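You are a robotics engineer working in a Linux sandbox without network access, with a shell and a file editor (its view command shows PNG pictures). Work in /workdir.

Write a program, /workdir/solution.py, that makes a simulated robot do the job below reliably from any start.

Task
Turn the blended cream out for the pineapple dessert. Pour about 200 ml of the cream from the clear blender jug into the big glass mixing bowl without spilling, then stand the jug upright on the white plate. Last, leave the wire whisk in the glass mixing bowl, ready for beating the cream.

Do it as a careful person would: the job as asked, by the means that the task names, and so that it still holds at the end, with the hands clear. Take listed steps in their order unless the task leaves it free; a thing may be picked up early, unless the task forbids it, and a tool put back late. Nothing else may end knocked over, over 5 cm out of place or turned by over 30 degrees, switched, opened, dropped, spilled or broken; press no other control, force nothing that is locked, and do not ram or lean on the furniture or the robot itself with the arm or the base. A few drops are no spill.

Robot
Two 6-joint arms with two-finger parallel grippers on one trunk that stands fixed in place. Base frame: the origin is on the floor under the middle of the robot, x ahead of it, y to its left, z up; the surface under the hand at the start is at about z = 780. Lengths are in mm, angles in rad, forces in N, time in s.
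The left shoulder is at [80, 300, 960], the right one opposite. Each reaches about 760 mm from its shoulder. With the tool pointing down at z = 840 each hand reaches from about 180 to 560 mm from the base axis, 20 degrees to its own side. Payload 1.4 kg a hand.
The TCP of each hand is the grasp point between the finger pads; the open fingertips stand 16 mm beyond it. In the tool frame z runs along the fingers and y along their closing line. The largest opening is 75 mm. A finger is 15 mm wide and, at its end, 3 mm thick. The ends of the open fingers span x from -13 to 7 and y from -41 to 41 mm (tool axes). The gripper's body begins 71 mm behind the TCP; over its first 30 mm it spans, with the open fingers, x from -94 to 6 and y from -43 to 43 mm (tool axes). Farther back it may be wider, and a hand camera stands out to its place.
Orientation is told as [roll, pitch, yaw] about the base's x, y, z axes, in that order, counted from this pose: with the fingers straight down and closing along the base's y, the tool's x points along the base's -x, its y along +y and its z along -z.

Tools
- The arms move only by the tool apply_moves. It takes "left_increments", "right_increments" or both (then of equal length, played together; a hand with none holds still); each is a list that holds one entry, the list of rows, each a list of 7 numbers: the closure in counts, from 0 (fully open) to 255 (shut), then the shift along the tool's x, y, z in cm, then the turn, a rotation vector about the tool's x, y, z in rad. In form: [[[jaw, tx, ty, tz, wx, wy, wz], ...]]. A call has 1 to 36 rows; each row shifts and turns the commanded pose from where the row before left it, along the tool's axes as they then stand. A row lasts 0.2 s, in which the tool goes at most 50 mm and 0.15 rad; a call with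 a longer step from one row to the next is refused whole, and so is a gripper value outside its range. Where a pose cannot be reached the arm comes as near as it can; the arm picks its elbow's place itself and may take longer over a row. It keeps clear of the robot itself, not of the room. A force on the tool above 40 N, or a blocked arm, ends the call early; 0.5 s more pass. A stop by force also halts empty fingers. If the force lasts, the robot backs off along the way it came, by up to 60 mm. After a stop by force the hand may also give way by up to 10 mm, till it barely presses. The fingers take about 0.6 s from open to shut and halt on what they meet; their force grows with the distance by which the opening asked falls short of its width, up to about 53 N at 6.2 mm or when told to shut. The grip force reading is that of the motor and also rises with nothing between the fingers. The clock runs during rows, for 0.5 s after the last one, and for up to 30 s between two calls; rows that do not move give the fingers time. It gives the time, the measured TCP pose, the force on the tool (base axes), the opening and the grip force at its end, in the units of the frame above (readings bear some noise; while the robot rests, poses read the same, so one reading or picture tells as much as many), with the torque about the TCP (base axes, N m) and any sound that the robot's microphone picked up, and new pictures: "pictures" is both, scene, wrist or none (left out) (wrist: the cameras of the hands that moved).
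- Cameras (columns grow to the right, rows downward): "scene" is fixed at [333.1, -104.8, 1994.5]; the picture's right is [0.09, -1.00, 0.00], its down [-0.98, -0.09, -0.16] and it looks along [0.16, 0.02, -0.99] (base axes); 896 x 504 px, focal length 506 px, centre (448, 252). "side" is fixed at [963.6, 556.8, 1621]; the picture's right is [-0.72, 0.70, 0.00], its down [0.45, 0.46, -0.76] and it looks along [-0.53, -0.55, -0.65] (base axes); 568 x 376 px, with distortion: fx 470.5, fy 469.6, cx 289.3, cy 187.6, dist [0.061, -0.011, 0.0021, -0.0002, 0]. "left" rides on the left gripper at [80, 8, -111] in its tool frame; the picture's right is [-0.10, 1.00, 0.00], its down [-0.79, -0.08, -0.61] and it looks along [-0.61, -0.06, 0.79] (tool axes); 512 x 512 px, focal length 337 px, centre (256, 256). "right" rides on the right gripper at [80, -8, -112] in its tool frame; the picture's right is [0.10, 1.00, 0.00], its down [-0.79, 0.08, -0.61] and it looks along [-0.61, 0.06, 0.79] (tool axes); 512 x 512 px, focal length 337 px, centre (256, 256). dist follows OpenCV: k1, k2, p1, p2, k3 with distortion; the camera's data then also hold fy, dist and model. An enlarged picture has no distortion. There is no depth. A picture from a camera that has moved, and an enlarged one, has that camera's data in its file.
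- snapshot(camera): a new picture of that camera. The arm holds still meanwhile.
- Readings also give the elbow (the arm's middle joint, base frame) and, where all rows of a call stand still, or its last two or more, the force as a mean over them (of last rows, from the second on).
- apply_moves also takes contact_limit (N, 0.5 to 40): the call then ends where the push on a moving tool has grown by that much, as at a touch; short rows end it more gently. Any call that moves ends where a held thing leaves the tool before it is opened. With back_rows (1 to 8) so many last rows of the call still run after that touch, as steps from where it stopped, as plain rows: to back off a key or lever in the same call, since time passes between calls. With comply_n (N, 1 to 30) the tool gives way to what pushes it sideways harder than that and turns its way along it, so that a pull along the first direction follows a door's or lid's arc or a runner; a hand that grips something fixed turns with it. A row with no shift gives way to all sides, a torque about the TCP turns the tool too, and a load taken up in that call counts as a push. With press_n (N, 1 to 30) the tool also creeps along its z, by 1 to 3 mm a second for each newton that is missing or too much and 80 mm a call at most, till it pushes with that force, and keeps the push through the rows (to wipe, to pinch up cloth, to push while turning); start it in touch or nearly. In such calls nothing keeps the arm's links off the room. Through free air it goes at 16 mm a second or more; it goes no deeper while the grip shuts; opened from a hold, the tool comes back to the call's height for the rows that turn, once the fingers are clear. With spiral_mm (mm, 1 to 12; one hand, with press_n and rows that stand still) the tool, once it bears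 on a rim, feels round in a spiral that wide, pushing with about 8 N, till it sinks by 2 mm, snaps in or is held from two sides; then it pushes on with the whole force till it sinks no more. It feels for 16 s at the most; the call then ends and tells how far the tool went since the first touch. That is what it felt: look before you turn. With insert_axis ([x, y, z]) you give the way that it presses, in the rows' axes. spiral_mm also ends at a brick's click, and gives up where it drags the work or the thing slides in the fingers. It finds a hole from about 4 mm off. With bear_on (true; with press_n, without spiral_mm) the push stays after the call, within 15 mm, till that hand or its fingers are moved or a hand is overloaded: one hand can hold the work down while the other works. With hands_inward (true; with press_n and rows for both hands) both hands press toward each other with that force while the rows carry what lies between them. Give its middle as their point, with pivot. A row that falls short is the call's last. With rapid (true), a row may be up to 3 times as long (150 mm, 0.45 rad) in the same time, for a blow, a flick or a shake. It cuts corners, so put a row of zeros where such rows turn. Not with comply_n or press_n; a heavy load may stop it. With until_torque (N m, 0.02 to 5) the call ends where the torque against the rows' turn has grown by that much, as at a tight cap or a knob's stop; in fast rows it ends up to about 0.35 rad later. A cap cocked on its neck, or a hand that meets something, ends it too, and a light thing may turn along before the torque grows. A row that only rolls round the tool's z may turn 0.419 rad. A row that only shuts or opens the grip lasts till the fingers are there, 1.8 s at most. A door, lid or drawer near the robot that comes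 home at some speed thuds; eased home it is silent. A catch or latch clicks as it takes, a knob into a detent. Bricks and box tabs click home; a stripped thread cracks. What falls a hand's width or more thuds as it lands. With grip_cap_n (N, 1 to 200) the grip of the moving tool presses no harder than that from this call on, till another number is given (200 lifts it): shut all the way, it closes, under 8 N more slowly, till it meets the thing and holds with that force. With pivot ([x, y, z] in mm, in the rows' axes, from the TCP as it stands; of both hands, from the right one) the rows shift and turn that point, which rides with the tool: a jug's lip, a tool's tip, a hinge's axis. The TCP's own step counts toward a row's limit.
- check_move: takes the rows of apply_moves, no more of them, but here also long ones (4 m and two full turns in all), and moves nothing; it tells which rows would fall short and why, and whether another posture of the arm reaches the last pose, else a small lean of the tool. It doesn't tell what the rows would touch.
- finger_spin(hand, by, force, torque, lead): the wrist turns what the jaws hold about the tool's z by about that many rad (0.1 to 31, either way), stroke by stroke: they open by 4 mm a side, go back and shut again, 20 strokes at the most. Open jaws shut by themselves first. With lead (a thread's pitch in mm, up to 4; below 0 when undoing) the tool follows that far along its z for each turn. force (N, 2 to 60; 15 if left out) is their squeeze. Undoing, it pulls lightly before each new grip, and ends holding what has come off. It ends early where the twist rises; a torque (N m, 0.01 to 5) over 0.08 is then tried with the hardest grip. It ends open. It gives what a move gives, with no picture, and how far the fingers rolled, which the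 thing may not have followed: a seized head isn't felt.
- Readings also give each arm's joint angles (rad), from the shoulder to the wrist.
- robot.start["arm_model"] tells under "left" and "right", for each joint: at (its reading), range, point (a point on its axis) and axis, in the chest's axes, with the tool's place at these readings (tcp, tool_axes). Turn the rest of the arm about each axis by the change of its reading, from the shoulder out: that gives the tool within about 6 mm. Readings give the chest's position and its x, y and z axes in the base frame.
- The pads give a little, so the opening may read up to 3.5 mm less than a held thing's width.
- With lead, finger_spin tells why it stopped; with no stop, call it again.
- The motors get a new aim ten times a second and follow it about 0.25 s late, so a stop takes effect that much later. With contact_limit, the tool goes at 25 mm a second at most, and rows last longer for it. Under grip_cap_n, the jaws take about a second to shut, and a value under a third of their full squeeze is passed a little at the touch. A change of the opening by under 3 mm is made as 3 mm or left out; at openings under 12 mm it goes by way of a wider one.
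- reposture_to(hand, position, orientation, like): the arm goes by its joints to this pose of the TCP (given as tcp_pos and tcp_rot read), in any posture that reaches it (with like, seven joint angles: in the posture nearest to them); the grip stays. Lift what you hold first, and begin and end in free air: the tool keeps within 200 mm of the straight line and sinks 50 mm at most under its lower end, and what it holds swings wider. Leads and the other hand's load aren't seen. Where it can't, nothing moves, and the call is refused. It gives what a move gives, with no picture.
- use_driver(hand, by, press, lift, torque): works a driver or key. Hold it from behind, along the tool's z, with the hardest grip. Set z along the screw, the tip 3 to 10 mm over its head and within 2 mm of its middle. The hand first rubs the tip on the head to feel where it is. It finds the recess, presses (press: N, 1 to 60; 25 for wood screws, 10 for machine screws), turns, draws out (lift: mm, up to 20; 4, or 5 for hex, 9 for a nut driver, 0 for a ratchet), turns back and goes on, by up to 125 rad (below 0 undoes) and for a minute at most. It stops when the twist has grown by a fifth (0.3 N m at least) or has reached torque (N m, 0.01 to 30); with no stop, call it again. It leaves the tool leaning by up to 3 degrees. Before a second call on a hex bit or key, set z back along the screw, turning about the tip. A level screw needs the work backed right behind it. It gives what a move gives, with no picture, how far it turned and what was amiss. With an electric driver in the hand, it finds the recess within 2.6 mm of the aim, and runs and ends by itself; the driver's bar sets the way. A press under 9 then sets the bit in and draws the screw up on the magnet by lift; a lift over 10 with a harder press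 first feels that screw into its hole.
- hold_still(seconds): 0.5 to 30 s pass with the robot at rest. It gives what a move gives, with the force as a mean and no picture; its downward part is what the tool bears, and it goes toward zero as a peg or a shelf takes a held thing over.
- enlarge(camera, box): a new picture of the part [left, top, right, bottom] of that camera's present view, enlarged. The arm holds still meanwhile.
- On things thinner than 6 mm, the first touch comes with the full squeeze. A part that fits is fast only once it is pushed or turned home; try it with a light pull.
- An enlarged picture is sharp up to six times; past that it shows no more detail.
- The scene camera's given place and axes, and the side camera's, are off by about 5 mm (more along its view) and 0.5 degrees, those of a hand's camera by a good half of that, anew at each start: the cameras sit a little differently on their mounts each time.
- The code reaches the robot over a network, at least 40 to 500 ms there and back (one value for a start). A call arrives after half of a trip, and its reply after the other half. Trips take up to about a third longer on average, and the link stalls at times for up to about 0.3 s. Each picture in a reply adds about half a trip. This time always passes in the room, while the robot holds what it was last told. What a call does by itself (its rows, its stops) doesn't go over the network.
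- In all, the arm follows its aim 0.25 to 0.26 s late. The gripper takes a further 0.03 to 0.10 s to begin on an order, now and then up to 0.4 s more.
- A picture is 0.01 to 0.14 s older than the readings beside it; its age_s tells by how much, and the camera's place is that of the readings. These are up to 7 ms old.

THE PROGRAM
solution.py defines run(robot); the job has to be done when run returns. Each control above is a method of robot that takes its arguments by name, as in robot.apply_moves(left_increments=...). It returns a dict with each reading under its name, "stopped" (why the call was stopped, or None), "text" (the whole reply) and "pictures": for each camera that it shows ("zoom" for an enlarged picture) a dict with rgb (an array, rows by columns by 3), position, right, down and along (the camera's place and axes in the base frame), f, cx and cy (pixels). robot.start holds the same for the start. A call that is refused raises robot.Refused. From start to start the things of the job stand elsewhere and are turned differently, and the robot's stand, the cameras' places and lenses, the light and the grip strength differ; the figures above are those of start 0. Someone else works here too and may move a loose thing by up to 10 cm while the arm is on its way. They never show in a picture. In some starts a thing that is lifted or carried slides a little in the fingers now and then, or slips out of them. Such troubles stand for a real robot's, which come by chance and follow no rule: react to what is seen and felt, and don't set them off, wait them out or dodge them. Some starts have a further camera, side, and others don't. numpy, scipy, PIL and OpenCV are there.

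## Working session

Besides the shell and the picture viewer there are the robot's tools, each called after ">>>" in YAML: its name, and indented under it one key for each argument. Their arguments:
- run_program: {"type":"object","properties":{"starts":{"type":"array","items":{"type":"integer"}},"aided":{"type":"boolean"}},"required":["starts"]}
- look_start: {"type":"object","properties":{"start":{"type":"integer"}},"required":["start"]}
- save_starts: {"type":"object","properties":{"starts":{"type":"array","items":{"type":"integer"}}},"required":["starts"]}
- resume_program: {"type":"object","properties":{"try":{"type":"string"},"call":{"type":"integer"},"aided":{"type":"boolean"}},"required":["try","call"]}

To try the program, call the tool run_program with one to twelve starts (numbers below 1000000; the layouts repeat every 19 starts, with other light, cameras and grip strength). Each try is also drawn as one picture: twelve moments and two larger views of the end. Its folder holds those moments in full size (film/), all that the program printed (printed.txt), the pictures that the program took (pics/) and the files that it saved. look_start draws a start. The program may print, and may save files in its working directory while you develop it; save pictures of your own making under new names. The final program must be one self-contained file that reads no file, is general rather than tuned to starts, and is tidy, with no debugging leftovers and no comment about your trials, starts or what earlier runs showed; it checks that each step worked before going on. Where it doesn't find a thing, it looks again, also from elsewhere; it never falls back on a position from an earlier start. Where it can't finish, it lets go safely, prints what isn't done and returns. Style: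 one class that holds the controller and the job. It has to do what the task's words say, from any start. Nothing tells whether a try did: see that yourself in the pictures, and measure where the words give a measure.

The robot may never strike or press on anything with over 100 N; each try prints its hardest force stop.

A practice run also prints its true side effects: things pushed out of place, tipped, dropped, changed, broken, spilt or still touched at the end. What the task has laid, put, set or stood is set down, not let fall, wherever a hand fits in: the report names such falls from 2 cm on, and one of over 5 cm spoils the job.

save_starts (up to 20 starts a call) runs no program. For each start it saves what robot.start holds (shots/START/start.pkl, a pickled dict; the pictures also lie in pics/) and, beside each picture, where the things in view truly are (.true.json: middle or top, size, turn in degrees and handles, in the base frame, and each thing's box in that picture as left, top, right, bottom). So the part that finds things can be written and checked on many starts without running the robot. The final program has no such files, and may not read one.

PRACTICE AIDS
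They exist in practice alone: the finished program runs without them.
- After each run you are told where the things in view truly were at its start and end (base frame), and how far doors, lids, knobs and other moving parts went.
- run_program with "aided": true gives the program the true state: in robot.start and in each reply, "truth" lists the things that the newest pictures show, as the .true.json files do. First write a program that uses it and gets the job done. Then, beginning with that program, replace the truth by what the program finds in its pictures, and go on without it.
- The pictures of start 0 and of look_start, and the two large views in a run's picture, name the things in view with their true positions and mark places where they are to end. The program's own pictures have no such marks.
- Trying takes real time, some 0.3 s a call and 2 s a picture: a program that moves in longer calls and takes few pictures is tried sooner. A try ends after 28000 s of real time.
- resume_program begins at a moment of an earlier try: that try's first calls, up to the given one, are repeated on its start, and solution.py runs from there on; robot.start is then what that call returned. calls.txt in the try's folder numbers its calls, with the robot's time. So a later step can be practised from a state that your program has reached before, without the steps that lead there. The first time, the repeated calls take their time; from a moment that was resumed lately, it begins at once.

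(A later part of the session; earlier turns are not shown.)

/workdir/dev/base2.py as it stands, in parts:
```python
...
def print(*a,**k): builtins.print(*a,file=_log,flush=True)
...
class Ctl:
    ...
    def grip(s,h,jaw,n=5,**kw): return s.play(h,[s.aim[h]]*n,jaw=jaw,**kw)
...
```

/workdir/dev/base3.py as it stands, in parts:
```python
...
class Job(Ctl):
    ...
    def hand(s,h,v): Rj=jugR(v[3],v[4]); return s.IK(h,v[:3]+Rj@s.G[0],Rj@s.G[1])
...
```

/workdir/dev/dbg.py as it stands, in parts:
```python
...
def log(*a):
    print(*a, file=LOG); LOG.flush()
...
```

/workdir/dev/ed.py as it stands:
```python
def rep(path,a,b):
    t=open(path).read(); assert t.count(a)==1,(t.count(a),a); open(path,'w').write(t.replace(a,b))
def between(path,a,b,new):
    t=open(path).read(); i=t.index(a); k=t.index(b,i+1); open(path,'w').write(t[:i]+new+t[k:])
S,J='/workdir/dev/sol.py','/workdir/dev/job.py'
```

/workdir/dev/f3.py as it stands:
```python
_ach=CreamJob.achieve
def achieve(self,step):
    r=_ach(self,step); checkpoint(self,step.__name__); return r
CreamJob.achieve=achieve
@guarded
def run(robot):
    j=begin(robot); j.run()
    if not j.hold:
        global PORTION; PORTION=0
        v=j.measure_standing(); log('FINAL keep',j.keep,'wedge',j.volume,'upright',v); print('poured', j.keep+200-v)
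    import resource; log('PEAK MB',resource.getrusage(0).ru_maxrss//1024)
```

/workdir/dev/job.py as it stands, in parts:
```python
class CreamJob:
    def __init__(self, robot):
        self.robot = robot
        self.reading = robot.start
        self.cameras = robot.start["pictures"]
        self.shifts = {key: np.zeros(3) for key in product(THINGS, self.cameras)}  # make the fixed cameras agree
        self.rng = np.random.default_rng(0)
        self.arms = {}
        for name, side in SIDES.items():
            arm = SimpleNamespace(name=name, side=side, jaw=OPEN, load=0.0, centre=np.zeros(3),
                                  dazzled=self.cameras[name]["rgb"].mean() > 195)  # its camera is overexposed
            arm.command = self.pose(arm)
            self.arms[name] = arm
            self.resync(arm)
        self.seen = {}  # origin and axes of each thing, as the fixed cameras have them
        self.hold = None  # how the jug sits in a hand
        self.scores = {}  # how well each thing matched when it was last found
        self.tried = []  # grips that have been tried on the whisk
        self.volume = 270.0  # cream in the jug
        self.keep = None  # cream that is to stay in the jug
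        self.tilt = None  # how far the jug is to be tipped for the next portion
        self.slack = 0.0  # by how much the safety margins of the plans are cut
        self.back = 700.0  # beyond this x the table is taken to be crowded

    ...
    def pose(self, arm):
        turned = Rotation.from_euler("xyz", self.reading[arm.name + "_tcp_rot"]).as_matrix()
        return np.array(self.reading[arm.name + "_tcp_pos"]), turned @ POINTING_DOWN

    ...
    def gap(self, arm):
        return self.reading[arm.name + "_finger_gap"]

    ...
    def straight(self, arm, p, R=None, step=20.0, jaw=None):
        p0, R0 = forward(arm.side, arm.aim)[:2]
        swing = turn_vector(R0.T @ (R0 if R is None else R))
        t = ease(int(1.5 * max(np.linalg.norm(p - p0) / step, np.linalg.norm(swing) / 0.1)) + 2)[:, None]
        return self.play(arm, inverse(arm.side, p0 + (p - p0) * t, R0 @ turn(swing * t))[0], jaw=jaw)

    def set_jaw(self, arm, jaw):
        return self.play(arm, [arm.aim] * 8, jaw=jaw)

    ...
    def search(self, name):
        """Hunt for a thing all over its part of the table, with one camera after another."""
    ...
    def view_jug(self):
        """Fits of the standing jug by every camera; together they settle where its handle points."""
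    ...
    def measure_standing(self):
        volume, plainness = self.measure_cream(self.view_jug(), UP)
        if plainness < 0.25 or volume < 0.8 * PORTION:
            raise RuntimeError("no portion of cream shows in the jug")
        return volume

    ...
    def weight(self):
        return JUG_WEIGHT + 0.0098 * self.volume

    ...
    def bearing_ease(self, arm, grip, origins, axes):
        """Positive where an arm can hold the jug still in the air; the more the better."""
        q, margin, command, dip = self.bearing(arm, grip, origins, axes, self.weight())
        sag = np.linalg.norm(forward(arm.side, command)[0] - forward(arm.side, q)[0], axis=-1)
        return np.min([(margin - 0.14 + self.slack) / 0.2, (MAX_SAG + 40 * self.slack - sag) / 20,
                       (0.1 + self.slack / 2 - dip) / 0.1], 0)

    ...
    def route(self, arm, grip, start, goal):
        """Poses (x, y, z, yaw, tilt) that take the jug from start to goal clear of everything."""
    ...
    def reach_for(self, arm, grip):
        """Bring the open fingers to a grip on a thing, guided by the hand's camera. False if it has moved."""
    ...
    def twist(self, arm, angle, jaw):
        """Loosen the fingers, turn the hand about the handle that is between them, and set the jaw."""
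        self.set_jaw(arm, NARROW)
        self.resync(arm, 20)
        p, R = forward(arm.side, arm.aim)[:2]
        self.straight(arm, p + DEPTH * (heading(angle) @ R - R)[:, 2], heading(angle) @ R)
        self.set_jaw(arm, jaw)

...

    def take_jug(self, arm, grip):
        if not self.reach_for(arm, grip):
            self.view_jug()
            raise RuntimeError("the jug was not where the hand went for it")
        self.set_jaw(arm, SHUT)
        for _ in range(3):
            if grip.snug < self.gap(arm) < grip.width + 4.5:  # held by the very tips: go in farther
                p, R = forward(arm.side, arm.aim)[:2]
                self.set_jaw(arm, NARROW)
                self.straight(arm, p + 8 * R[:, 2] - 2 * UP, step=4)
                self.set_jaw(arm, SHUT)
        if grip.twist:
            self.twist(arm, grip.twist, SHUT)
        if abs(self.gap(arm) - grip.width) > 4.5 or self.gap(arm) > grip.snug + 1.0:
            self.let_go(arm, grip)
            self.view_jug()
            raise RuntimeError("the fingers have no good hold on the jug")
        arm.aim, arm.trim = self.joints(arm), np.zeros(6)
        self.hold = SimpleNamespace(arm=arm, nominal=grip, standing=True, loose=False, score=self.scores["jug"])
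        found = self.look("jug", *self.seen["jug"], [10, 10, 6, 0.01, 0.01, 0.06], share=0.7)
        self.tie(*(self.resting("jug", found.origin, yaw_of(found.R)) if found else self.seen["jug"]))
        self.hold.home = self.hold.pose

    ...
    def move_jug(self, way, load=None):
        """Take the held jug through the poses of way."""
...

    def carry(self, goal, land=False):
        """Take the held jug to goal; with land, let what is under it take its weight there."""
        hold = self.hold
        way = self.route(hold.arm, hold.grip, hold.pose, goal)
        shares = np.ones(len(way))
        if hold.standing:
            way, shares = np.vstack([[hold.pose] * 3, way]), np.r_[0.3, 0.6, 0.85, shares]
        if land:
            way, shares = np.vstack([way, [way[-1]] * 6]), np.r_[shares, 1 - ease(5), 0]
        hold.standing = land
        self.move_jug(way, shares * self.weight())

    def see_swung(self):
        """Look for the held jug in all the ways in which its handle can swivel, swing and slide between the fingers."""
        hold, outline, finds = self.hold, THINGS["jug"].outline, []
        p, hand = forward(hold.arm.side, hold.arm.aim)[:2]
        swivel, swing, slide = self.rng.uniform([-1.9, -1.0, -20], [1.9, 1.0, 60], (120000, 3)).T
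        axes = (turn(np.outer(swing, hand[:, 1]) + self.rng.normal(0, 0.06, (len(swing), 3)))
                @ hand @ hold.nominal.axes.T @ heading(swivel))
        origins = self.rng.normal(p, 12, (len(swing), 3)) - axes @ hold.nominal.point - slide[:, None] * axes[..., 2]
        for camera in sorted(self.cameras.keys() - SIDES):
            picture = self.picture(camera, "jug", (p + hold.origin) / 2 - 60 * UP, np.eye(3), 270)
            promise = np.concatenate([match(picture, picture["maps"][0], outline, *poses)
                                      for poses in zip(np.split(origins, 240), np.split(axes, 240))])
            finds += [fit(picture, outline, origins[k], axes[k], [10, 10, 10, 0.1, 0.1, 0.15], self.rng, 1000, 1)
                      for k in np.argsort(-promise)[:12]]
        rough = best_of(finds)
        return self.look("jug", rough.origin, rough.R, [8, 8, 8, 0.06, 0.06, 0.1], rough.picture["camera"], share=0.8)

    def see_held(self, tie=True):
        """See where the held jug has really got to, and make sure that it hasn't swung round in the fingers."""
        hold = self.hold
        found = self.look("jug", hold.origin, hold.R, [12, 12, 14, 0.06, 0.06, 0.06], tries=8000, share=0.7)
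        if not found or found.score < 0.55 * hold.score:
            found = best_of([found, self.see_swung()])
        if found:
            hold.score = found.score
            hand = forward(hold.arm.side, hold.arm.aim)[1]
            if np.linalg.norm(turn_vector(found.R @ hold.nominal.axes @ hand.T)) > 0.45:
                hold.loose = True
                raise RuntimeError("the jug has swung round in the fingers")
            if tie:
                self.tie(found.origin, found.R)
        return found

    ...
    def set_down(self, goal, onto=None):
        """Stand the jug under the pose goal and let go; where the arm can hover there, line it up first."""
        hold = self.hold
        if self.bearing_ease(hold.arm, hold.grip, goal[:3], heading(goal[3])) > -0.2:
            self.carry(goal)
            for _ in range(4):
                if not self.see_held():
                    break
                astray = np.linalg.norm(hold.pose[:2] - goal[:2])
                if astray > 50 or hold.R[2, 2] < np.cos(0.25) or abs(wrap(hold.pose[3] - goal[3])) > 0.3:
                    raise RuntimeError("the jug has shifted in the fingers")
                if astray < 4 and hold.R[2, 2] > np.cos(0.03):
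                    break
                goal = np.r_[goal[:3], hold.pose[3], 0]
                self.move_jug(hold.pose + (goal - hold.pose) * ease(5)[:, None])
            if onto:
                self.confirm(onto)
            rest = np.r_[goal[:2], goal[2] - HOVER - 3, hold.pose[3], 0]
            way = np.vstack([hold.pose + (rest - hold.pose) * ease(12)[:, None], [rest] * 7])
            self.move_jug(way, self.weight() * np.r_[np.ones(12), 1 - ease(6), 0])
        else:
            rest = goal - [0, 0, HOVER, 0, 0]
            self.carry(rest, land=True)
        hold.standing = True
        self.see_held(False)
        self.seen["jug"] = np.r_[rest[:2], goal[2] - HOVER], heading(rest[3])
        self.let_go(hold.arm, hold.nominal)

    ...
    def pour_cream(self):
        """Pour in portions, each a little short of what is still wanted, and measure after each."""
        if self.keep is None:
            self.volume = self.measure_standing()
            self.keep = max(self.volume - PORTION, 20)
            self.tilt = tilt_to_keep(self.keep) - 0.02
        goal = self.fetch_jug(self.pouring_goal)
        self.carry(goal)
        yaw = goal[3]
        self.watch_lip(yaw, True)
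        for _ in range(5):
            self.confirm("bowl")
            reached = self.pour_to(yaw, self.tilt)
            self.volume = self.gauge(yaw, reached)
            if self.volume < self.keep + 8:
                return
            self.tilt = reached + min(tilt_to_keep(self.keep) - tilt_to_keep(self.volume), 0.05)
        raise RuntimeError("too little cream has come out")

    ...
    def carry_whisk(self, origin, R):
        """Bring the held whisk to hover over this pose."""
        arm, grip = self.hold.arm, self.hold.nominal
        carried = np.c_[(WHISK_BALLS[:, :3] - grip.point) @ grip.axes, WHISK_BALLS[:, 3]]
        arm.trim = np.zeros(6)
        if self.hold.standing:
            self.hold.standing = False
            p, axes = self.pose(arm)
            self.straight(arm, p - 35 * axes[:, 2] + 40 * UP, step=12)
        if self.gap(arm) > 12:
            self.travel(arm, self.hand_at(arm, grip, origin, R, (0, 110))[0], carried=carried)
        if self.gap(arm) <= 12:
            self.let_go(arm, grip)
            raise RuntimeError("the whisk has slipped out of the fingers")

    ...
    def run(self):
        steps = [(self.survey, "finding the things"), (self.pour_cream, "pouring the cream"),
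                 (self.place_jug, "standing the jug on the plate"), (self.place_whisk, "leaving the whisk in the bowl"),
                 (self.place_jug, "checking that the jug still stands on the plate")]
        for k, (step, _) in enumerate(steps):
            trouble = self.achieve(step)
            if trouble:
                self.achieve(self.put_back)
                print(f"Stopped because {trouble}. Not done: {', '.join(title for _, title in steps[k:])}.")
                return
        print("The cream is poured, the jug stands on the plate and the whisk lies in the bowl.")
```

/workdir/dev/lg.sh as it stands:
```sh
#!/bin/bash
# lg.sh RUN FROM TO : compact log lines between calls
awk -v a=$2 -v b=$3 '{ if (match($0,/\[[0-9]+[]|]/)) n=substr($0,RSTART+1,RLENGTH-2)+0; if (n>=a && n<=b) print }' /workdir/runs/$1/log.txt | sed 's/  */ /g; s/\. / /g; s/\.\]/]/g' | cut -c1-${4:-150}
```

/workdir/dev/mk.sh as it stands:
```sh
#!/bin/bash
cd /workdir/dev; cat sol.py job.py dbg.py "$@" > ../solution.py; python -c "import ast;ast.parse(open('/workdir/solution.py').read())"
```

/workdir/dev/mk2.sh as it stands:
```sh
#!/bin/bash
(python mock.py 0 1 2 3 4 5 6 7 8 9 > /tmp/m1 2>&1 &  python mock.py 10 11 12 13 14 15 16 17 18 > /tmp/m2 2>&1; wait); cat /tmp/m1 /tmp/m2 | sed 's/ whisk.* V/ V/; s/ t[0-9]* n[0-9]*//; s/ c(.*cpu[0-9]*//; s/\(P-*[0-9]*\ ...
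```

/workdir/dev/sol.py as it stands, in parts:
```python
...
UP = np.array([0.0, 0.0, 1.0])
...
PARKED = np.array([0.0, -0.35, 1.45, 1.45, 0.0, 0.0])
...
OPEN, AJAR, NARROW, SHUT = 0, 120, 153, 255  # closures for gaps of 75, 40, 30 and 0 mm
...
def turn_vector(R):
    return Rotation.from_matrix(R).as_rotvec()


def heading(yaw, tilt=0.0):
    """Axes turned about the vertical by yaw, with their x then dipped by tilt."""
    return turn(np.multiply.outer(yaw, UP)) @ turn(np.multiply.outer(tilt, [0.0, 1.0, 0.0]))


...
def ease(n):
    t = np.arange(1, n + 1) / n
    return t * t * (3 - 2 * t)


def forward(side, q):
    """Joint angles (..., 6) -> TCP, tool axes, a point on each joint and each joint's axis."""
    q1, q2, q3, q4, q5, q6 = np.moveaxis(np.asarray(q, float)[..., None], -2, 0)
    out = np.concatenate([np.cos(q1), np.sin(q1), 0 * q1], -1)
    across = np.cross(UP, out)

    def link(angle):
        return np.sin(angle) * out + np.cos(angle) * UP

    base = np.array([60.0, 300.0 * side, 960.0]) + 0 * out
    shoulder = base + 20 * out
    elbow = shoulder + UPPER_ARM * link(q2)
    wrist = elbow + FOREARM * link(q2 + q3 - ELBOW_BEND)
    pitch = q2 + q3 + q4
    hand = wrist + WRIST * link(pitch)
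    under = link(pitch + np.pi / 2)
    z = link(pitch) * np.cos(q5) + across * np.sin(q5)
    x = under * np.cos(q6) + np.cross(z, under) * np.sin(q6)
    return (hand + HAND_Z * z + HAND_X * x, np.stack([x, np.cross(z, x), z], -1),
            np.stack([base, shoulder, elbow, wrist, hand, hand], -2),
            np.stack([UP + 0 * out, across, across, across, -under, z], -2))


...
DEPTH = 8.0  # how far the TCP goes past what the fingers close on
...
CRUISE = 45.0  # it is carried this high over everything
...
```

```bash
cd /workdir/dev; cat > gp.py <<'EOF'
import sys,re,glob
for d in sorted(glob.glob(f'/workdir/runs/{sys.argv[1]}*')):
    out=[]; on=False
    for l in open(d+'/log.txt'):
        if ' take_jug ' in l and '->' not in l: out.append('| '+l.split()[2][0]+l.split()[3].replace('_GRIPS','').replace('HANDLE','H')); on=True; last=None; carried=False
        elif re.search(r'\] let_go ',l): on=False
        elif on and re.search(r'\] carry ',l): out.append('C'); carried=True
        elif on and ' gap ' in l:
            g=float(re.search(r'gap ([\d.]+)',l).group(1))
            if g<20 and (g!=last or not carried): out.append(str(g)); last=g
    print(d.split('_start')[-1],' '.join(out))
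EOF
python gp.py 064
```

```text
3004 | lH1 15.9 15.0 14.5 C | rH1 14.5 14.5 C C
3005 | lH3 15.4 16.2 C 16.8 | rH1 16.8 16.8 16.5 16.2 15.9 C 15.7 C | lH1 15.1 15.4 C 14.8
3006 | rH1 15.2 15.2 C C
3008 | rH2 15.3 15.4 C C
3009 | lRIM4 C | rH1 16.8 16.0 15.0 14.8 C 14.5 14.2 C | lH1 16.5 15.5 15.5 C
3013 | lRIM31 7.5 C 0.0 | lRIM30 8.6 C 8.8 | lH0 16.2 15.5 15.4 C 14.7 14.6 14.2 C
58 | rPLAIN2 14.4 C | rH0 15.2 15.2 C 14.8 C 14.4
```

```bash
cd /workdir/dev; cat > e31.py <<'EOF'
from ed import *
between(J,"    def take_jug(","        if abs(self.gap(arm) - grip.width) > 4.5",'''    def seat(self, arm, grip, tries):
        """Go in farther while the jug is held by the very tips of the fingers."""
        for _ in range(tries):
            if grip.snug < self.gap(arm) < grip.width + 4.5:
                p, R = forward(arm.side, arm.aim)[:2]
                self.set_jaw(arm, NARROW)
                self.straight(arm, p + DEPTH * R[:, 2] - 2 * UP, step=4)
                self.set_jaw(arm, SHUT)

    def take_jug(self, arm, grip):
        if not self.reach_for(arm, grip):
            self.view_jug()
            raise RuntimeError("the jug was not where the hand went for it")
        self.set_jaw(arm, SHUT)
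        self.seat(arm, grip, 3)
        if grip.twist:
            self.twist(arm, grip.twist, SHUT)
            self.seat(arm, grip, 1)
''')
rep(J,"grip.snug + 1.0","grip.snug + 0.8")
between(J,"    def carry(","    def see_swung(",'''    def can_hover(self, pose):
        return self.bearing_ease(self.hold.arm, self.hold.grip, pose[:3], heading(*pose[3:])) > -0.2

    def carry(self, goal, land=False):
        """Take the held jug to goal; with land, let what is under it take its weight there."""
        hold = self.hold
        lifted = np.r_[hold.pose[:2], hold.pose[2] + CRUISE, hold.pose[3], 0]
        if hold.standing and self.can_hover(lifted):
            self.follow(hold.pose + (lifted - hold.pose) * ease(7)[:, None])
            self.see_held()
        self.follow(self.route(hold.arm, hold.grip, hold.pose, goal), land)

    def follow(self, way, land=False):
        """Move the jug along a way. A standing jug's weight is taken up first; with land, it is given up last."""
        shares = np.ones(len(way))
        if self.hold.standing:
            way, shares = np.vstack([[self.hold.pose] * 3, way]), np.r_[0.3, 0.6, 0.85, shares]
        if land:
            way, shares = np.vstack([way, [way[-1]] * 6]), np.r_[shares, 1 - ease(5), 0]
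        self.hold.standing = land
        self.move_jug(way, shares * self.weight())

''')
rep(J,'''            if np.linalg.norm(turn_vector(found.R @ hold.nominal.axes @ hand.T)) > 0.45:
                hold.loose = True
                raise RuntimeError("the jug has swung round in the fingers")''','''            swing = np.linalg.norm(turn_vector(found.R @ hold.nominal.axes @ hand.T))
            if swing > 0.45 or found.origin[2] < hold.origin[2] - 38:
                hold.loose = True
                raise RuntimeError("the jug has slid or swung round in the fingers")''')
rep(J,"that it hasn't swung round in the fingers","that it is still firm in the fingers")
rep(J,'''        if self.bearing_ease(hold.arm, hold.grip, goal[:3], heading(goal[3])) > -0.2:
''','''        if self.can_hover(goal):
''')
rep(J,'''            way = np.vstack([hold.pose + (rest - hold.pose) * ease(12)[:, None], [rest] * 7])
            self.move_jug(way, self.weight() * np.r_[np.ones(12), 1 - ease(6), 0])
''','''            self.follow(hold.pose + (rest - hold.pose) * ease(12)[:, None], land=True)
''')
rep(J,'''        hold.standing = True
        self.see_held(False)''','''        self.see_held(False)''')
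rep(J,'''        self.keep = None  # cream that is to stay in the jug
''','''        self.fill = None  # cream that was in it at first
        self.keep = None  # cream that is to stay in it
''')
rep(J,"            self.volume = self.measure_standing()","            self.fill = self.volume = self.measure_standing()")
rep(J,'''        print("The cream is poured, the jug stands on the plate and the whisk lies in the bowl.")''','''        print(f"The cream is poured (about {self.fill - self.volume:.0f} ml), the jug stands on the plate "
              "and the whisk lies in the bowl.")''')
t=open(J).read()
EOF
python e31.py; grep -c "ease(.*)\[:, None\]" job.py; grep -n "ease(" job.py | cut -c1-150
```

```text
11
80:        t = ease(int(1.5 * max(np.linalg.norm(p - p0) / step, np.linalg.norm(swing) / 0.1)) + 2)[:, None]
112:            path = np.vstack([a + (b - a) * ease(int(np.abs(b - a).max() / 0.08) + 2)[:, None]
328:    def approach_ease(self, arm, grip, origins, axes, posts=None):
349:    def bearing_ease(self, arm, grip, origins, axes):
370:        way = start + (goal - start) * np.r_[0, ease(n)][:, None]
381:            return a + (b - a) * ease(int(min(np.ceil(abs(b[2] - a[2]) / 8 - 0.2), 6)) or 1)[:, None]
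411:            merit = np.minimum(merit, np.minimum(self.bearing_ease(arm, grip, origins, axes) - 9 * blocked, shown))
417:        merit = np.minimum(self.approach_ease(arm, grip, origins, axes),
418:                           self.bearing_ease(arm, grip, origins + HOVER * UP, axes))
426:        merit = self.approach_ease(arm, grip, origins, axes)
430:                        np.max([self.approach_ease(*taker, origins, axes) for taker in takers], 0)], 0)
431:        merit *= np.where(self.bearing_ease(arm, grip, origins + HOVER * UP, axes) > 0, 1.0, 0.5)
554:        return self.bearing_ease(self.hold.arm, self.hold.grip, pose[:3], heading(*pose[3:])) > -0.2
561:            self.follow(hold.pose + (lifted - hold.pose) * ease(7)[:, None])
571:            way, shares = np.vstack([way, [way[-1]] * 6]), np.r_[shares, 1 - ease(5), 0]
632:            way = np.vstack([hold.pose + (spot + shift - hold.pose) * ease(14)[:, None],
633:                             spot + shift * (1 - ease(18))[:, None], [spot] * 3])
634:            self.move_jug(way, np.r_[np.full(14, hold.arm.load), hold.arm.load * (1 - ease(18)), np.zeros(3)])
656:                self.move_jug(hold.pose + (goal - hold.pose) * ease(5)[:, None])
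660:            self.follow(hold.pose + (rest - hold.pose) * ease(12)[:, None], land=True)
676:                handy = self.approach_ease(arm, grip, origin, R)
679:                    strain = max(-self.bearing_ease(arm, grip, origin, R), 0)
724:        self.move_jug(hold.pose + (goal - hold.pose) * ease(n)[:, None], np.linspace(load, self.weight(), n))
749:            self.move_jug(hold.pose + (resting - hold.pose) * ease(12)[:, None])
810:        merit = np.minimum(self.approach_ease(arm, grip, origins, axes, around),
811:                           self.approach_ease(arm, grip, origins + 60 * UP, axes, around))
813:        merit *= self.approach_ease(arm, grip, origins, axes, rim).clip(max=0.4)
825:                        self.approach_ease(arm, grip, origins, axes)], 0)
828:        handy = [self.approach_ease(other, g, origins, axes) for g in WHISK_GRIPS if self.bowl_goal(other, g)]
834:        options = [(min(self.approach_ease(arm, grip, *self.seen["whisk"]), 0.7) * grip.liking
931:            self.play(arm, arm.aim + (PARKED - arm.aim) * ease(12)[:, None])
```

```bash
cd /workdir/dev; cat > e32.py <<'EOF'
from ed import *
rep(S,'''def forward(''','''def glide(start, goal, n):
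    """n rows that go smoothly from start to goal."""
    return start + np.outer(ease(n), goal - start)


def forward(''')
rep(J,'''[a + (b - a) * ease(int(np.abs(b - a).max() / 0.08) + 2)[:, None]
                              for a, b in zip(corners, corners[1:])])''','''[glide(a, b, int(np.abs(b - a).max() / 0.08) + 2) for a, b in zip(corners, corners[1:])])''')
rep(J,"start + (goal - start) * np.r_[0, ease(n)][:, None]","np.vstack([start, glide(start, goal, n)])")
rep(J,"a + (b - a) * ease(int(min(np.ceil(abs(b[2] - a[2]) / 8 - 0.2), 6)) or 1)[:, None]","glide(a, b, int(min(np.ceil(abs(b[2] - a[2]) / 8 - 0.2), 6)) or 1)")
rep(J,"hold.pose + (lifted - hold.pose) * ease(7)[:, None]","glide(hold.pose, lifted, 7)")
rep(J,'''np.vstack([hold.pose + (spot + shift - hold.pose) * ease(14)[:, None],
                             spot + shift * (1 - ease(18))[:, None], [spot] * 3])''','''np.vstack([glide(hold.pose, spot + shift, 14), glide(spot + shift, spot, 18), [spot] * 3])''')
rep(J,"np.r_[np.full(14, hold.arm.load), hold.arm.load * (1 - ease(18)), np.zeros(3)]","hold.arm.load * np.r_[np.ones(14), 1 - ease(18), np.zeros(3)]")
rep(J,"hold.pose + (goal - hold.pose) * ease(5)[:, None]","glide(hold.pose, goal, 5)")
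rep(J,"hold.pose + (rest - hold.pose) * ease(12)[:, None]","glide(hold.pose, rest, 12)")
rep(J,"hold.pose + (goal - hold.pose) * ease(n)[:, None]","glide(hold.pose, goal, n)")
rep(J,"hold.pose + (resting - hold.pose) * ease(12)[:, None]","glide(hold.pose, resting, 12)")
rep(J,"arm.aim + (PARKED - arm.aim) * ease(12)[:, None]","glide(arm.aim, PARKED, 12)")
rep(J,'''        self.hold.standing = land
        self.move_jug(way, shares * self.weight())
''','''        self.hold.standing = False
        self.move_jug(way, shares * self.weight())
        self.hold.standing = land
''')
EOF
python e32.py; cat sol.py job.py | awk 'length>120'; ./mk2.sh | grep -c "V7"; ./mk2.sh | grep "NP\|EXC\|Stop"; ./mk.sh f3.py
```

```text
19
```

>>> run_program:
  starts: [2017,3007,3010,3011,3012,3014,3015]

```text
start 2017: the program ran to its end; ended at 503 s after 252 calls; force stops 0; side effects: none; picture: runs/065_start2017/film.png
truly, at the start (base frame, mm): blender jug middle [618.0, -21.0, 891.0], turned -1.0 degrees; glass mixing bowl middle [627.0, -265.0, 830.0], turned -2.0 degrees; side plate middle [533.0, 309.0, 790.0], turned -178.0 degrees; whisk middle [441.0, -139.0, 807.0], turned -98.0 degrees; blender lid middle [765.0, 450.0, 792.0], turned -70.0 degrees; drinking glass middle [808.0, -240.0, 826.0], turned -90.0 degrees; teaspoon middle [792.0, 174.0, 834.0], turned -75.0 degrees; small black cup middle [798.0, 145.0, 808.0], turned -90.0 degrees
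truly, at the end (base frame, mm): blender jug middle [548.0, 287.0, 897.0], turned 119.0 degrees; glass mixing bowl middle [627.0, -265.0, 830.0], turned -2.0 degrees; side plate middle [533.0, 309.0, 790.0], turned -178.0 degrees; whisk middle [640.0, -314.0, 870.0], turned 99.0 degrees
truly, parts that move: blender speed dial turns from 0 (shut) to 135 (open) degrees: 0 at the start, 0 to 0 on the way, 0 at the end; pulse button slides from 0 (shut) to 3 (open) mm: -0 at the start, -0 to -0 on the way, -0 at the end
The cream is poured (about 200 ml), the jug stands on the plate and the whisk lies in the bowl.
poured 197.0

start 3007: the program ran to its end; ended at 378 s after 201 calls; force stops 0; side effects: none; picture: runs/065_start3007/film.png
truly, at the start (base frame, mm): blender jug middle [638.0, 4.0, 891.0], turned -79.0 degrees; glass mixing bowl middle [583.0, -256.0, 830.0], turned 177.0 degrees; side plate middle [457.0, 320.0, 790.0], turned -130.0 degrees; whisk middle [410.0, -30.0, 807.0], turned -90.0 degrees; teaspoon middle [742.0, 224.0, 834.0], turned -75.0 degrees; small black cup middle [748.0, 195.0, 808.0], turned -90.0 degrees; drinking glass middle [758.0, -190.0, 826.0], turned -90.0 degrees; filler cap middle [715.0, 500.0, 801.0], turned -70.0 degrees; blender lid middle [715.0, 500.0, 792.0], turned -70.0 degrees
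truly, at the end (base frame, mm): blender jug middle [465.0, 337.0, 897.0], turned -109.0 degrees; glass mixing bowl middle [583.0, -256.0, 830.0], turned 177.0 degrees; side plate middle [457.0, 320.0, 790.0], turned -130.0 degrees; whisk middle [603.0, -208.0, 869.0], turned -112.0 degrees
truly, parts that move: blender speed dial turns from 0 (shut) to 135 (open) degrees: 0 at the start, 0 to 0 on the way, 0 at the end; pulse button slides from 0 (shut) to 3 (open) mm: -0 at the start, -0 to -0 on the way, -0 at the end
The cream is poured (about 209 ml), the jug stands on the plate and the whisk lies in the bowl.
poured 208.0

start 3010: the program ran to its end; ended at 445 s after 230 calls; force stops 0; side effects: none; picture: runs/065_start3010/film.png
truly, at the start (base frame, mm): blender jug middle [671.0, 76.0, 891.0], turned -19.0 degrees; glass mixing bowl middle [620.0, -170.0, 830.0], turned -90.0 degrees; side plate middle [502.0, 357.0, 790.0], turned 161.0 degrees; whisk middle [447.0, 8.0, 807.0], turned 83.0 degrees; teaspoon middle [792.0, 274.0, 834.0], turned -75.0 degrees; small black cup middle [798.0, 245.0, 808.0], turned -90.0 degrees; drinking glass middle [808.0, -140.0, 826.0], turned -90.0 degrees
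truly, at the end (base frame, mm): blender jug middle [507.0, 374.0, 897.0], turned -102.0 degrees; glass mixing bowl middle [620.0, -170.0, 830.0], turned -90.0 degrees; side plate middle [502.0, 357.0, 790.0], turned 161.0 degrees; whisk middle [624.0, -119.0, 869.0], turned -90.0 degrees
truly, parts that move: blender speed dial turns from 0 (shut) to 135 (open) degrees: 0 at the start, 0 to 0 on the way, 0 at the end; pulse button slides from 0 (shut) to 3 (open) mm: -0 at the start, -0 to -0 on the way, -0 at the end
The cream is poured (about 195 ml), the jug stands on the plate and the whisk lies in the bowl.
poured 191.0

start 3011: the program ran to its end; ended at 471 s after 208 calls; force stops 0; side effects: none; picture: runs/065_start3011/film.png
truly, at the start (base frame, mm): blender jug middle [676.0, -22.0, 891.0], turned 100.0 degrees; glass mixing bowl middle [608.0, -345.0, 830.0], turned 85.0 degrees; side plate middle [518.0, 316.0, 790.0], turned 180.0 degrees; whisk middle [483.0, 53.0, 807.0], turned -106.0 degrees; teaspoon middle [792.0, 224.0, 834.0], turned -75.0 degrees; small black cup middle [798.0, 195.0, 808.0], turned -90.0 degrees; filler cap middle [765.0, 500.0, 801.0], turned -70.0 degrees; blender lid middle [765.0, 500.0, 792.0], turned -70.0 degrees; drinking glass middle [808.0, -190.0, 826.0], turned -90.0 degrees
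truly, at the end (base frame, mm): blender jug middle [532.0, 295.0, 897.0], turned 113.0 degrees; glass mixing bowl middle [608.0, -345.0, 830.0], turned 85.0 degrees; side plate middle [518.0, 316.0, 790.0], turned 180.0 degrees; whisk middle [615.0, -399.0, 866.0], turned 103.0 degrees
truly, parts that move: blender speed dial turns from 0 (shut) to 135 (open) degrees: 0 at the start, 0 to 0 on the way, 0 at the end; pulse button slides from 0 (shut) to 3 (open) mm: -0 at the start, -0 to -0 on the way, -0 at the end; jug safety pin slides from 0 (shut) to 5 (open) mm: -0 at the start, -0 to -0 on the way, -0 at the end
The cream is poured (about 197 ml), the jug stands on the plate and the whisk lies in the bowl.
poured 192.0

start 3012: the program ran to its end; ended at 472 s after 214 calls; force stops 0; side effects: none; picture: runs/065_start3012/film.png
truly, at the start (base frame, mm): blender jug middle [609.0, 102.0, 891.0], turned -100.0 degrees; glass mixing bowl middle [570.0, -170.0, 830.0], turned -90.0 degrees; side plate middle [459.0, 363.0, 790.0], turned -168.0 degrees; whisk middle [392.0, -41.0, 807.0], turned -90.0 degrees; teaspoon middle [742.0, 274.0, 834.0], turned -75.0 degrees; small black cup middle [748.0, 245.0, 808.0], turned -90.0 degrees; drinking glass middle [758.0, -140.0, 826.0], turned -90.0 degrees; filler cap middle [715.0, 550.0, 801.0], turned -70.0 degrees; blender lid middle [715.0, 550.0, 792.0], turned -70.0 degrees; blender speed dial middle [757.0, 59.0, 857.0], turned to 0.0 degrees (shut 0.0, open 135.0); pulse button middle [763.0, 54.0, 818.0], slid to -0.0 (shut 0.0, open 3.0)
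truly, at the end (base frame, mm): blender jug middle [470.0, 382.0, 897.0], turned -104.0 degrees; glass mixing bowl middle [570.0, -170.0, 830.0], turned -90.0 degrees; side plate middle [459.0, 363.0, 790.0], turned -168.0 degrees; whisk middle [592.0, -217.0, 869.0], turned 119.0 degrees
truly, parts that move: blender speed dial turns from 0 (shut) to 135 (open) degrees: 0 at the start, 0 to 0 on the way, 0 at the end; pulse button slides from 0 (shut) to 3 (open) mm: -0 at the start, -0 to -0 on the way, -0 at the end; jug safety pin slides from 0 (shut) to 5 (open) mm: -0 at the start, -0 to -0 on the way, -0 at the end
The cream is poured (about 207 ml), the jug stands on the plate and the whisk lies in the bowl.
poured 208.0

start 3014: the program ran to its end; ended at 502 s after 213 calls; force stops 0; side effects: none; picture: runs/065_start3014/film.png
truly, at the start (base frame, mm): blender jug middle [644.0, 4.0, 891.0], turned -48.0 degrees; glass mixing bowl middle [632.0, -338.0, 830.0], turned -93.0 degrees; side plate middle [588.0, 282.0, 790.0], turned -88.0 degrees; whisk middle [460.0, -30.0, 807.0], turned -90.0 degrees; teaspoon middle [792.0, 224.0, 834.0], turned -75.0 degrees; small black cup middle [798.0, 195.0, 808.0], turned -90.0 degrees; filler cap middle [765.0, 500.0, 801.0], turned -70.0 degrees; blender lid middle [765.0, 500.0, 792.0], turned -70.0 degrees; drinking glass middle [808.0, -190.0, 826.0], turned -90.0 degrees
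truly, at the end (base frame, mm): blender jug middle [600.0, 295.0, 897.0], turned -131.0 degrees; glass mixing bowl middle [632.0, -338.0, 830.0], turned -93.0 degrees; side plate middle [588.0, 282.0, 790.0], turned -88.0 degrees; whisk middle [651.0, -290.0, 869.0], turned -111.0 degrees
truly, parts that move: blender speed dial turns from 0 (shut) to 135 (open) degrees: 0 at the start, 0 to 0 on the way, 0 at the end; pulse button slides from 0 (shut) to 3 (open) mm: -0 at the start, -0 to -0 on the way, -0 at the end
The cream is poured (about 203 ml), the jug stands on the plate and the whisk lies in the bowl.
poured 205.0

start 3015: the program ran to its end; ended at 440 s after 242 calls; force stops 0; side effects: none; picture: runs/065_start3015/film.png
truly, at the start (base frame, mm): blender jug middle [654.0, 23.0, 891.0], turned 95.0 degrees; glass mixing bowl middle [585.0, -241.0, 830.0], turned -87.0 degrees; side plate middle [442.0, 204.0, 790.0], turned 179.0 degrees; whisk middle [401.0, -120.0, 807.0], turned -92.0 degrees; teaspoon middle [742.0, 224.0, 834.0], turned -75.0 degrees; small black cup middle [748.0, 195.0, 808.0], turned -90.0 degrees; drinking glass middle [758.0, -190.0, 826.0], turned -90.0 degrees; filler cap middle [715.0, 500.0, 801.0], turned -70.0 degrees; blender lid middle [715.0, 500.0, 792.0], turned -70.0 degrees
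truly, at the end (base frame, mm): blender jug middle [447.0, 183.0, 897.0], turned 96.0 degrees; glass mixing bowl middle [584.0, -241.0, 830.0], turned -88.0 degrees; side plate middle [442.0, 204.0, 790.0], turned 179.0 degrees; whisk middle [618.0, -193.0, 865.0], turned -114.0 degrees
truly, parts that move: blender speed dial turns from 0 (shut) to 135 (open) degrees: 0 at the start, 0 to 0 on the way, 0 at the end; pulse button slides from 0 (shut) to 3 (open) mm: -0 at the start, -0 to -0 on the way, -0 at the end; jug safety pin slides from 0 (shut) to 5 (open) mm: -0 at the start, -0 to -0 on the way, -0 at the end
The cream is poured (about 217 ml), the jug stands on the plate and the whisk lies in the bowl.
poured 212.0
```

```bash
cd /workdir/dev; python sm.py 065 7 | cut -c1-420; python gp.py 065
```

```text
065_start2017 
  T40:leftH3 g15.6 g16.6 g15.9 C L65 
  T79:rightH1 g16.4 g15.1 C P P g14.6 C L156 
  T172:leftH1 g15.1 C L197 L227
065_start3007 
  T40:rightH0 g14.7 C P P C L107 
  T123:leftH0 g15.3 C L146 L176
065_start3010 
  T40:rightH2 g16.7 g16.0 C [65 s0.44 d-19,-2,5 r-3,-1,-8] P C L92 
  T108:leftH0 C L134 L164 <!! RAISED the whisk does not lie in the bowl> L205
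065_start3011 
  T40:rightH1 g15.9 g15.0 C P g14.5 P C L116 
  T132:leftH1 g15.2 C <!! call 147 stopped: stopped in row 10 (left hand): the arm was blocke> <!! RAISED the arm with the jug was stopped> C L153 L183
065_start3012 
  T40:leftH0 g15.3 C g14.6 [56 s0.21 d-32,21,2 r1,2,-0] SW P P C g14.0 L120 
  T136:leftH0 g15.5 C L161 L189
065_start3014 
  T40:rightH0 g16.6 g15.8 g15.1 C P P C L118 
  T134:leftH0 <~~ call 145 left hand out of reach, approached as far as the arm can: > g16.2 C L160 L188
065_start3015 
  T40:rightH1 g16.7 g16.1 <~~ call 63 right hand out of reach, approached as far as the arm can: > g15.0 C P g14.3 P C L126 <!! call 153 stopped: stopped in row 10 (right hand): the held thing le> L153 <!! RAISED the whisk has slipped out of the fingers> <!! call 183 stopped: stopped in row 9 (right hand): the held thing lef> L183 <!! RAISED the whisk has slipped out of the fingers> L217
2017 | lH3 15.6 16.6 15.9 C 16.1 15.9 | rH1 16.4 16.1 16.1 16.1 16.1 15.1 C 14.8 14.6 C 14.3 | lH1 14.8 15.1 C
3007 | rH0 14.7 14.8 C C | lH0 14.8 15.3 C
3010 | rH2 16.7 16.3 16.3 16.0 15.6 C C | lH0 15.6 16.0 15.6 C
3011 | rH1 15.9 15.0 14.7 C 14.5 14.7 14.5 C | lH1 14.7 15.2 C C
3012 | lH0 15.3 15.3 C 14.6 14.3 C 14.0 | lH0 15.5 15.1 C
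3014 | rH0 16.6 15.8 15.5 15.8 15.1 C C | lH0 15.5 16.2 15.8 C
3015 | rH1 16.7 16.3 16.3 16.3 16.1 15.0 C 14.3 C 13.9
```

```bash
cd /workdir/dev; ./lg.sh 065_start3011 144 149 190 | head -12; grep "~~" ../runs/065_start301[45]/log.txt | cut -c28-230; ./lg.sh 065_start3010 152 190 130 | grep -v "right at\|left at"  | head -40
```

```text
 [144] left at [ 574 -198 912] err [ 0 -1 -19] [ 2.3 0.6 -0 ] lag 13 gap 29.9 F [8.3, -11.2, -3.7]
 [145] left at [ 576 -194 912] err [ 3 3 -18] [2.9 0.5 0.7] lag 12 gap 15.2 F [3.9, -5.0, 0.9]
 [146] fit jug scene (578 -79 780 y83.1 t0.9 s0.1) 0.457 d [-8 -1 -0] [0 0.9 1.7]
 fetch_jug -> [515 319 817 y115.0 t0.0]
 [146|330s] set_down [515 319 817 y115.0 t0.0] plate
 [146|330s] carry [515 319 817 y115.0 t0.0]
 !! call 147 stopped: stopped in row 10 (left hand): the arm was blocked; the commanded pose is now the measured one
 [147] left at [ 570 -194 913] err [0 0 0] [ 0 -0 -0] lag 66 gap 15.2 F [1.9, -0.1, -2.7]
 !! RAISED the arm with the jug was stopped
[147|335s] place_jug
 [148] fit plate side (515 320 780 y2.4 t0.3 s0.1) 0.754 d [-0 0 -0] [ 0.1 0.3 -0.2]
 [148|335s] fetch_jug plate_goal
xt:  ~~ call 145 left hand out of reach, approached as far as the arm can: row 1 (row 1: the arm can't take that pose from this posture; short by 0.0 mm and 0.052 rad)
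xt:  ~~ call 63 right hand out of reach, approached as far as the arm can: row 1 (row 1: the arm can't take that pose from this posture; short by 0.0 mm and 0.052 rad)
 [153] fit near whisk right (444 34 799 y87.6 t-3.5 s-0.3) 0.526 d [ 2 4 -1] [-0.3 0.7 0.2]
 reach_for -> True
 [159] fit bowl side (616 -170 777 y-0.0 t0.1 s-0.1) 0.158 d [ 1 -2 -3] [-0.1 0.1 0.5]
 [159|310s] scan bowl side [614.27, -168.84, 780.0] 120 120
 [160] fit bowl side (615 -170 778 y-0.0 t0.0 s-0.1) 0.159 d [ 1 -1 -2] [-0.1 0 -0 ]
 scan -> (615 -170 778 y-0.0 t0.0 s-0.1) 0.159
 [161] fit bowl side (616 -170 778 y-0.0 t0.0 s0.1) 0.155 d [ 0 -0 -2] [ 0.1 0 -0 ]
 [162] fit bowl scene (615 -170 780 y0.0 t-0.2 s0.4) 0.261 d [-1 -0 0] [ 0.4 -0.2 0 ]
 [162|310s] lay_whisk [571.83, -118.26, 863.67] <3x3>
 [164|322s] let_go right WHISK_GRIPS2
 [173|339s] in_bowl
 [174] fit bowl side (614 -169 781 y0.5 t0.1 s-0.1) 0.251 d [ 0 -0 1] [-0.1 0.1 1.1]
 [175] fit whisk side (720 -98 866 y177.1 t25.0 s-3.3) 0.177 d [93 72 49] [-77.6 -5.2 159.2]
 [176] fit whisk scene (658 -118 862 y-151.8 t25.5 s2.8) 0.211 d [40 52 17] [ 67.8 -4.2 -135.8]
 [179] fit whisk right (579 -227 888 y-8.1 t32.8 s-1.6) 0.211 d [-42 -58 5] [ 2.7 6 -7.8]
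 in_bowl -> False
 !! RAISED the whisk does not lie in the bowl
[180|349s] place_whisk
 [180|349s] in_bowl
 [181] fit bowl side (614 -169 781 y0.2 t0.1 s0.1) 0.252 d [0 0 1] [ 0.1 0.1 -0.3]
 [182] fit whisk side (716 -97 862 y179.2 t28.5 s-3.3) 0.151 d [91 72 44] [-83.3 -5.1 158.5]
 [183] fit whisk scene (657 -122 860 y-152.2 t25.4 s3.1) 0.220 d [40 47 15] [ 68.1 -4.6 -136.1]
 [186] fit whisk right (610 -66 866 y-99.0 t26.9 s6.6) 0.168 d [ -5 103 -1] [ 49 -5.7 -86 ]
 in_bowl -> False
 [188] fit bowl side (614 -169 781 y0.2 t0.1 s0.1) 0.254 d [-0 0 1] [0.1 0.1 0 ]
 [188|358s] take_whisk
 [188|358s] search whisk
 [189|362s] scan whisk right [460, -20] 150 260
 [190] fit whisk right (628 32 804 y14.1 t-5.6 s-0.6) 0.324 d [168 52 -8] [ 0.6 -1.5 14.1]
 scan -> (628 32 804 y14.1 t-5.6 s-0.6) 0.324
```

```bash
cd /workdir/dev; ls; cat mk.sh fin.sh; wc sol.py job.py
```

```text
base.py
base2.py
base3.py
cal.py
cams.pkl
cams.py
dbg.py
dv.sh
e1.py
e10.py
e11.py
e12.py
e13.py
e14.py
e15.py
e16.py
e17.py
e18.py
e19.py
e2.py
e20.py
e21.py
e22.py
e23.py
e24.py
e25.py
e26.py
e27.py
e28.py
e29.py
e3.py
e30.py
e31.py
e32.py
e4.py
e5.py
e6.py
e7.py
e8.py
e9.py
ed.py
expo.py
f1.py
f2.py
f3.py
f4.py
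f4h.py
f5.py
fin.sh
geo.py
gp.py
job.py
job_029.py
job_030.py
job_033.py
job_034.py
job_036.py
job_037.py
job_040.py
job_044.py
kin.py
last.sh
lg.sh
lp.py
mk.sh
mk2.sh
mock.py
mock_old.py
mp.py
mr.py
near.pkl
ov.py
plan1.py
plan2.py
plan3.py
plan4.py
plan5.py
pours.py
pv.py
see.py
sights.pkl
sm.py
sol.py
sol_029.py
sol_030.py
sol_033.py
sol_034.py
sol_036.py
sol_037.py
sol_040.py
sol_044.py
stub.py
t1.py
t10.py
t11.py
t12.py
t13.py
t14.py
t15.py
t16.py
t17.py
t18.py
t19.py
t2.py
t20.py
t21.py
t22.py
t23.py
t24.py
t25.py
t26.py
t27.py
t28.py
t29.py
t3.py
t30.py
t31.py
t32.py
t33.py
t34.py
t35.py
t4.py
t5.py
t6.py
t7.py
t8.py
t9.py
u2.py
util.py
v.py
v1
wb.py
whiskfits.pkl
#!/bin/bash
cd /workdir/dev; cat sol.py job.py dbg.py "$@" > ../solution.py; python -c "import ast;ast.parse(open('/workdir/solution.py').read())"
#!/bin/bash
cd /workdir/dev; (cat sol.py job.py; printf '\n\ndef run(robot):\n    CreamJob(robot).run()\n') > ../solution.py; python -c "import ast;ast.parse(open('/workdir/solution.py').read())"; awk 'length>120{print FILENAME": "FNR}' ../solution.py
  481  3441 23369 sol.py
  972  5927 51756 job.py
 1453  9368 75125 total
```

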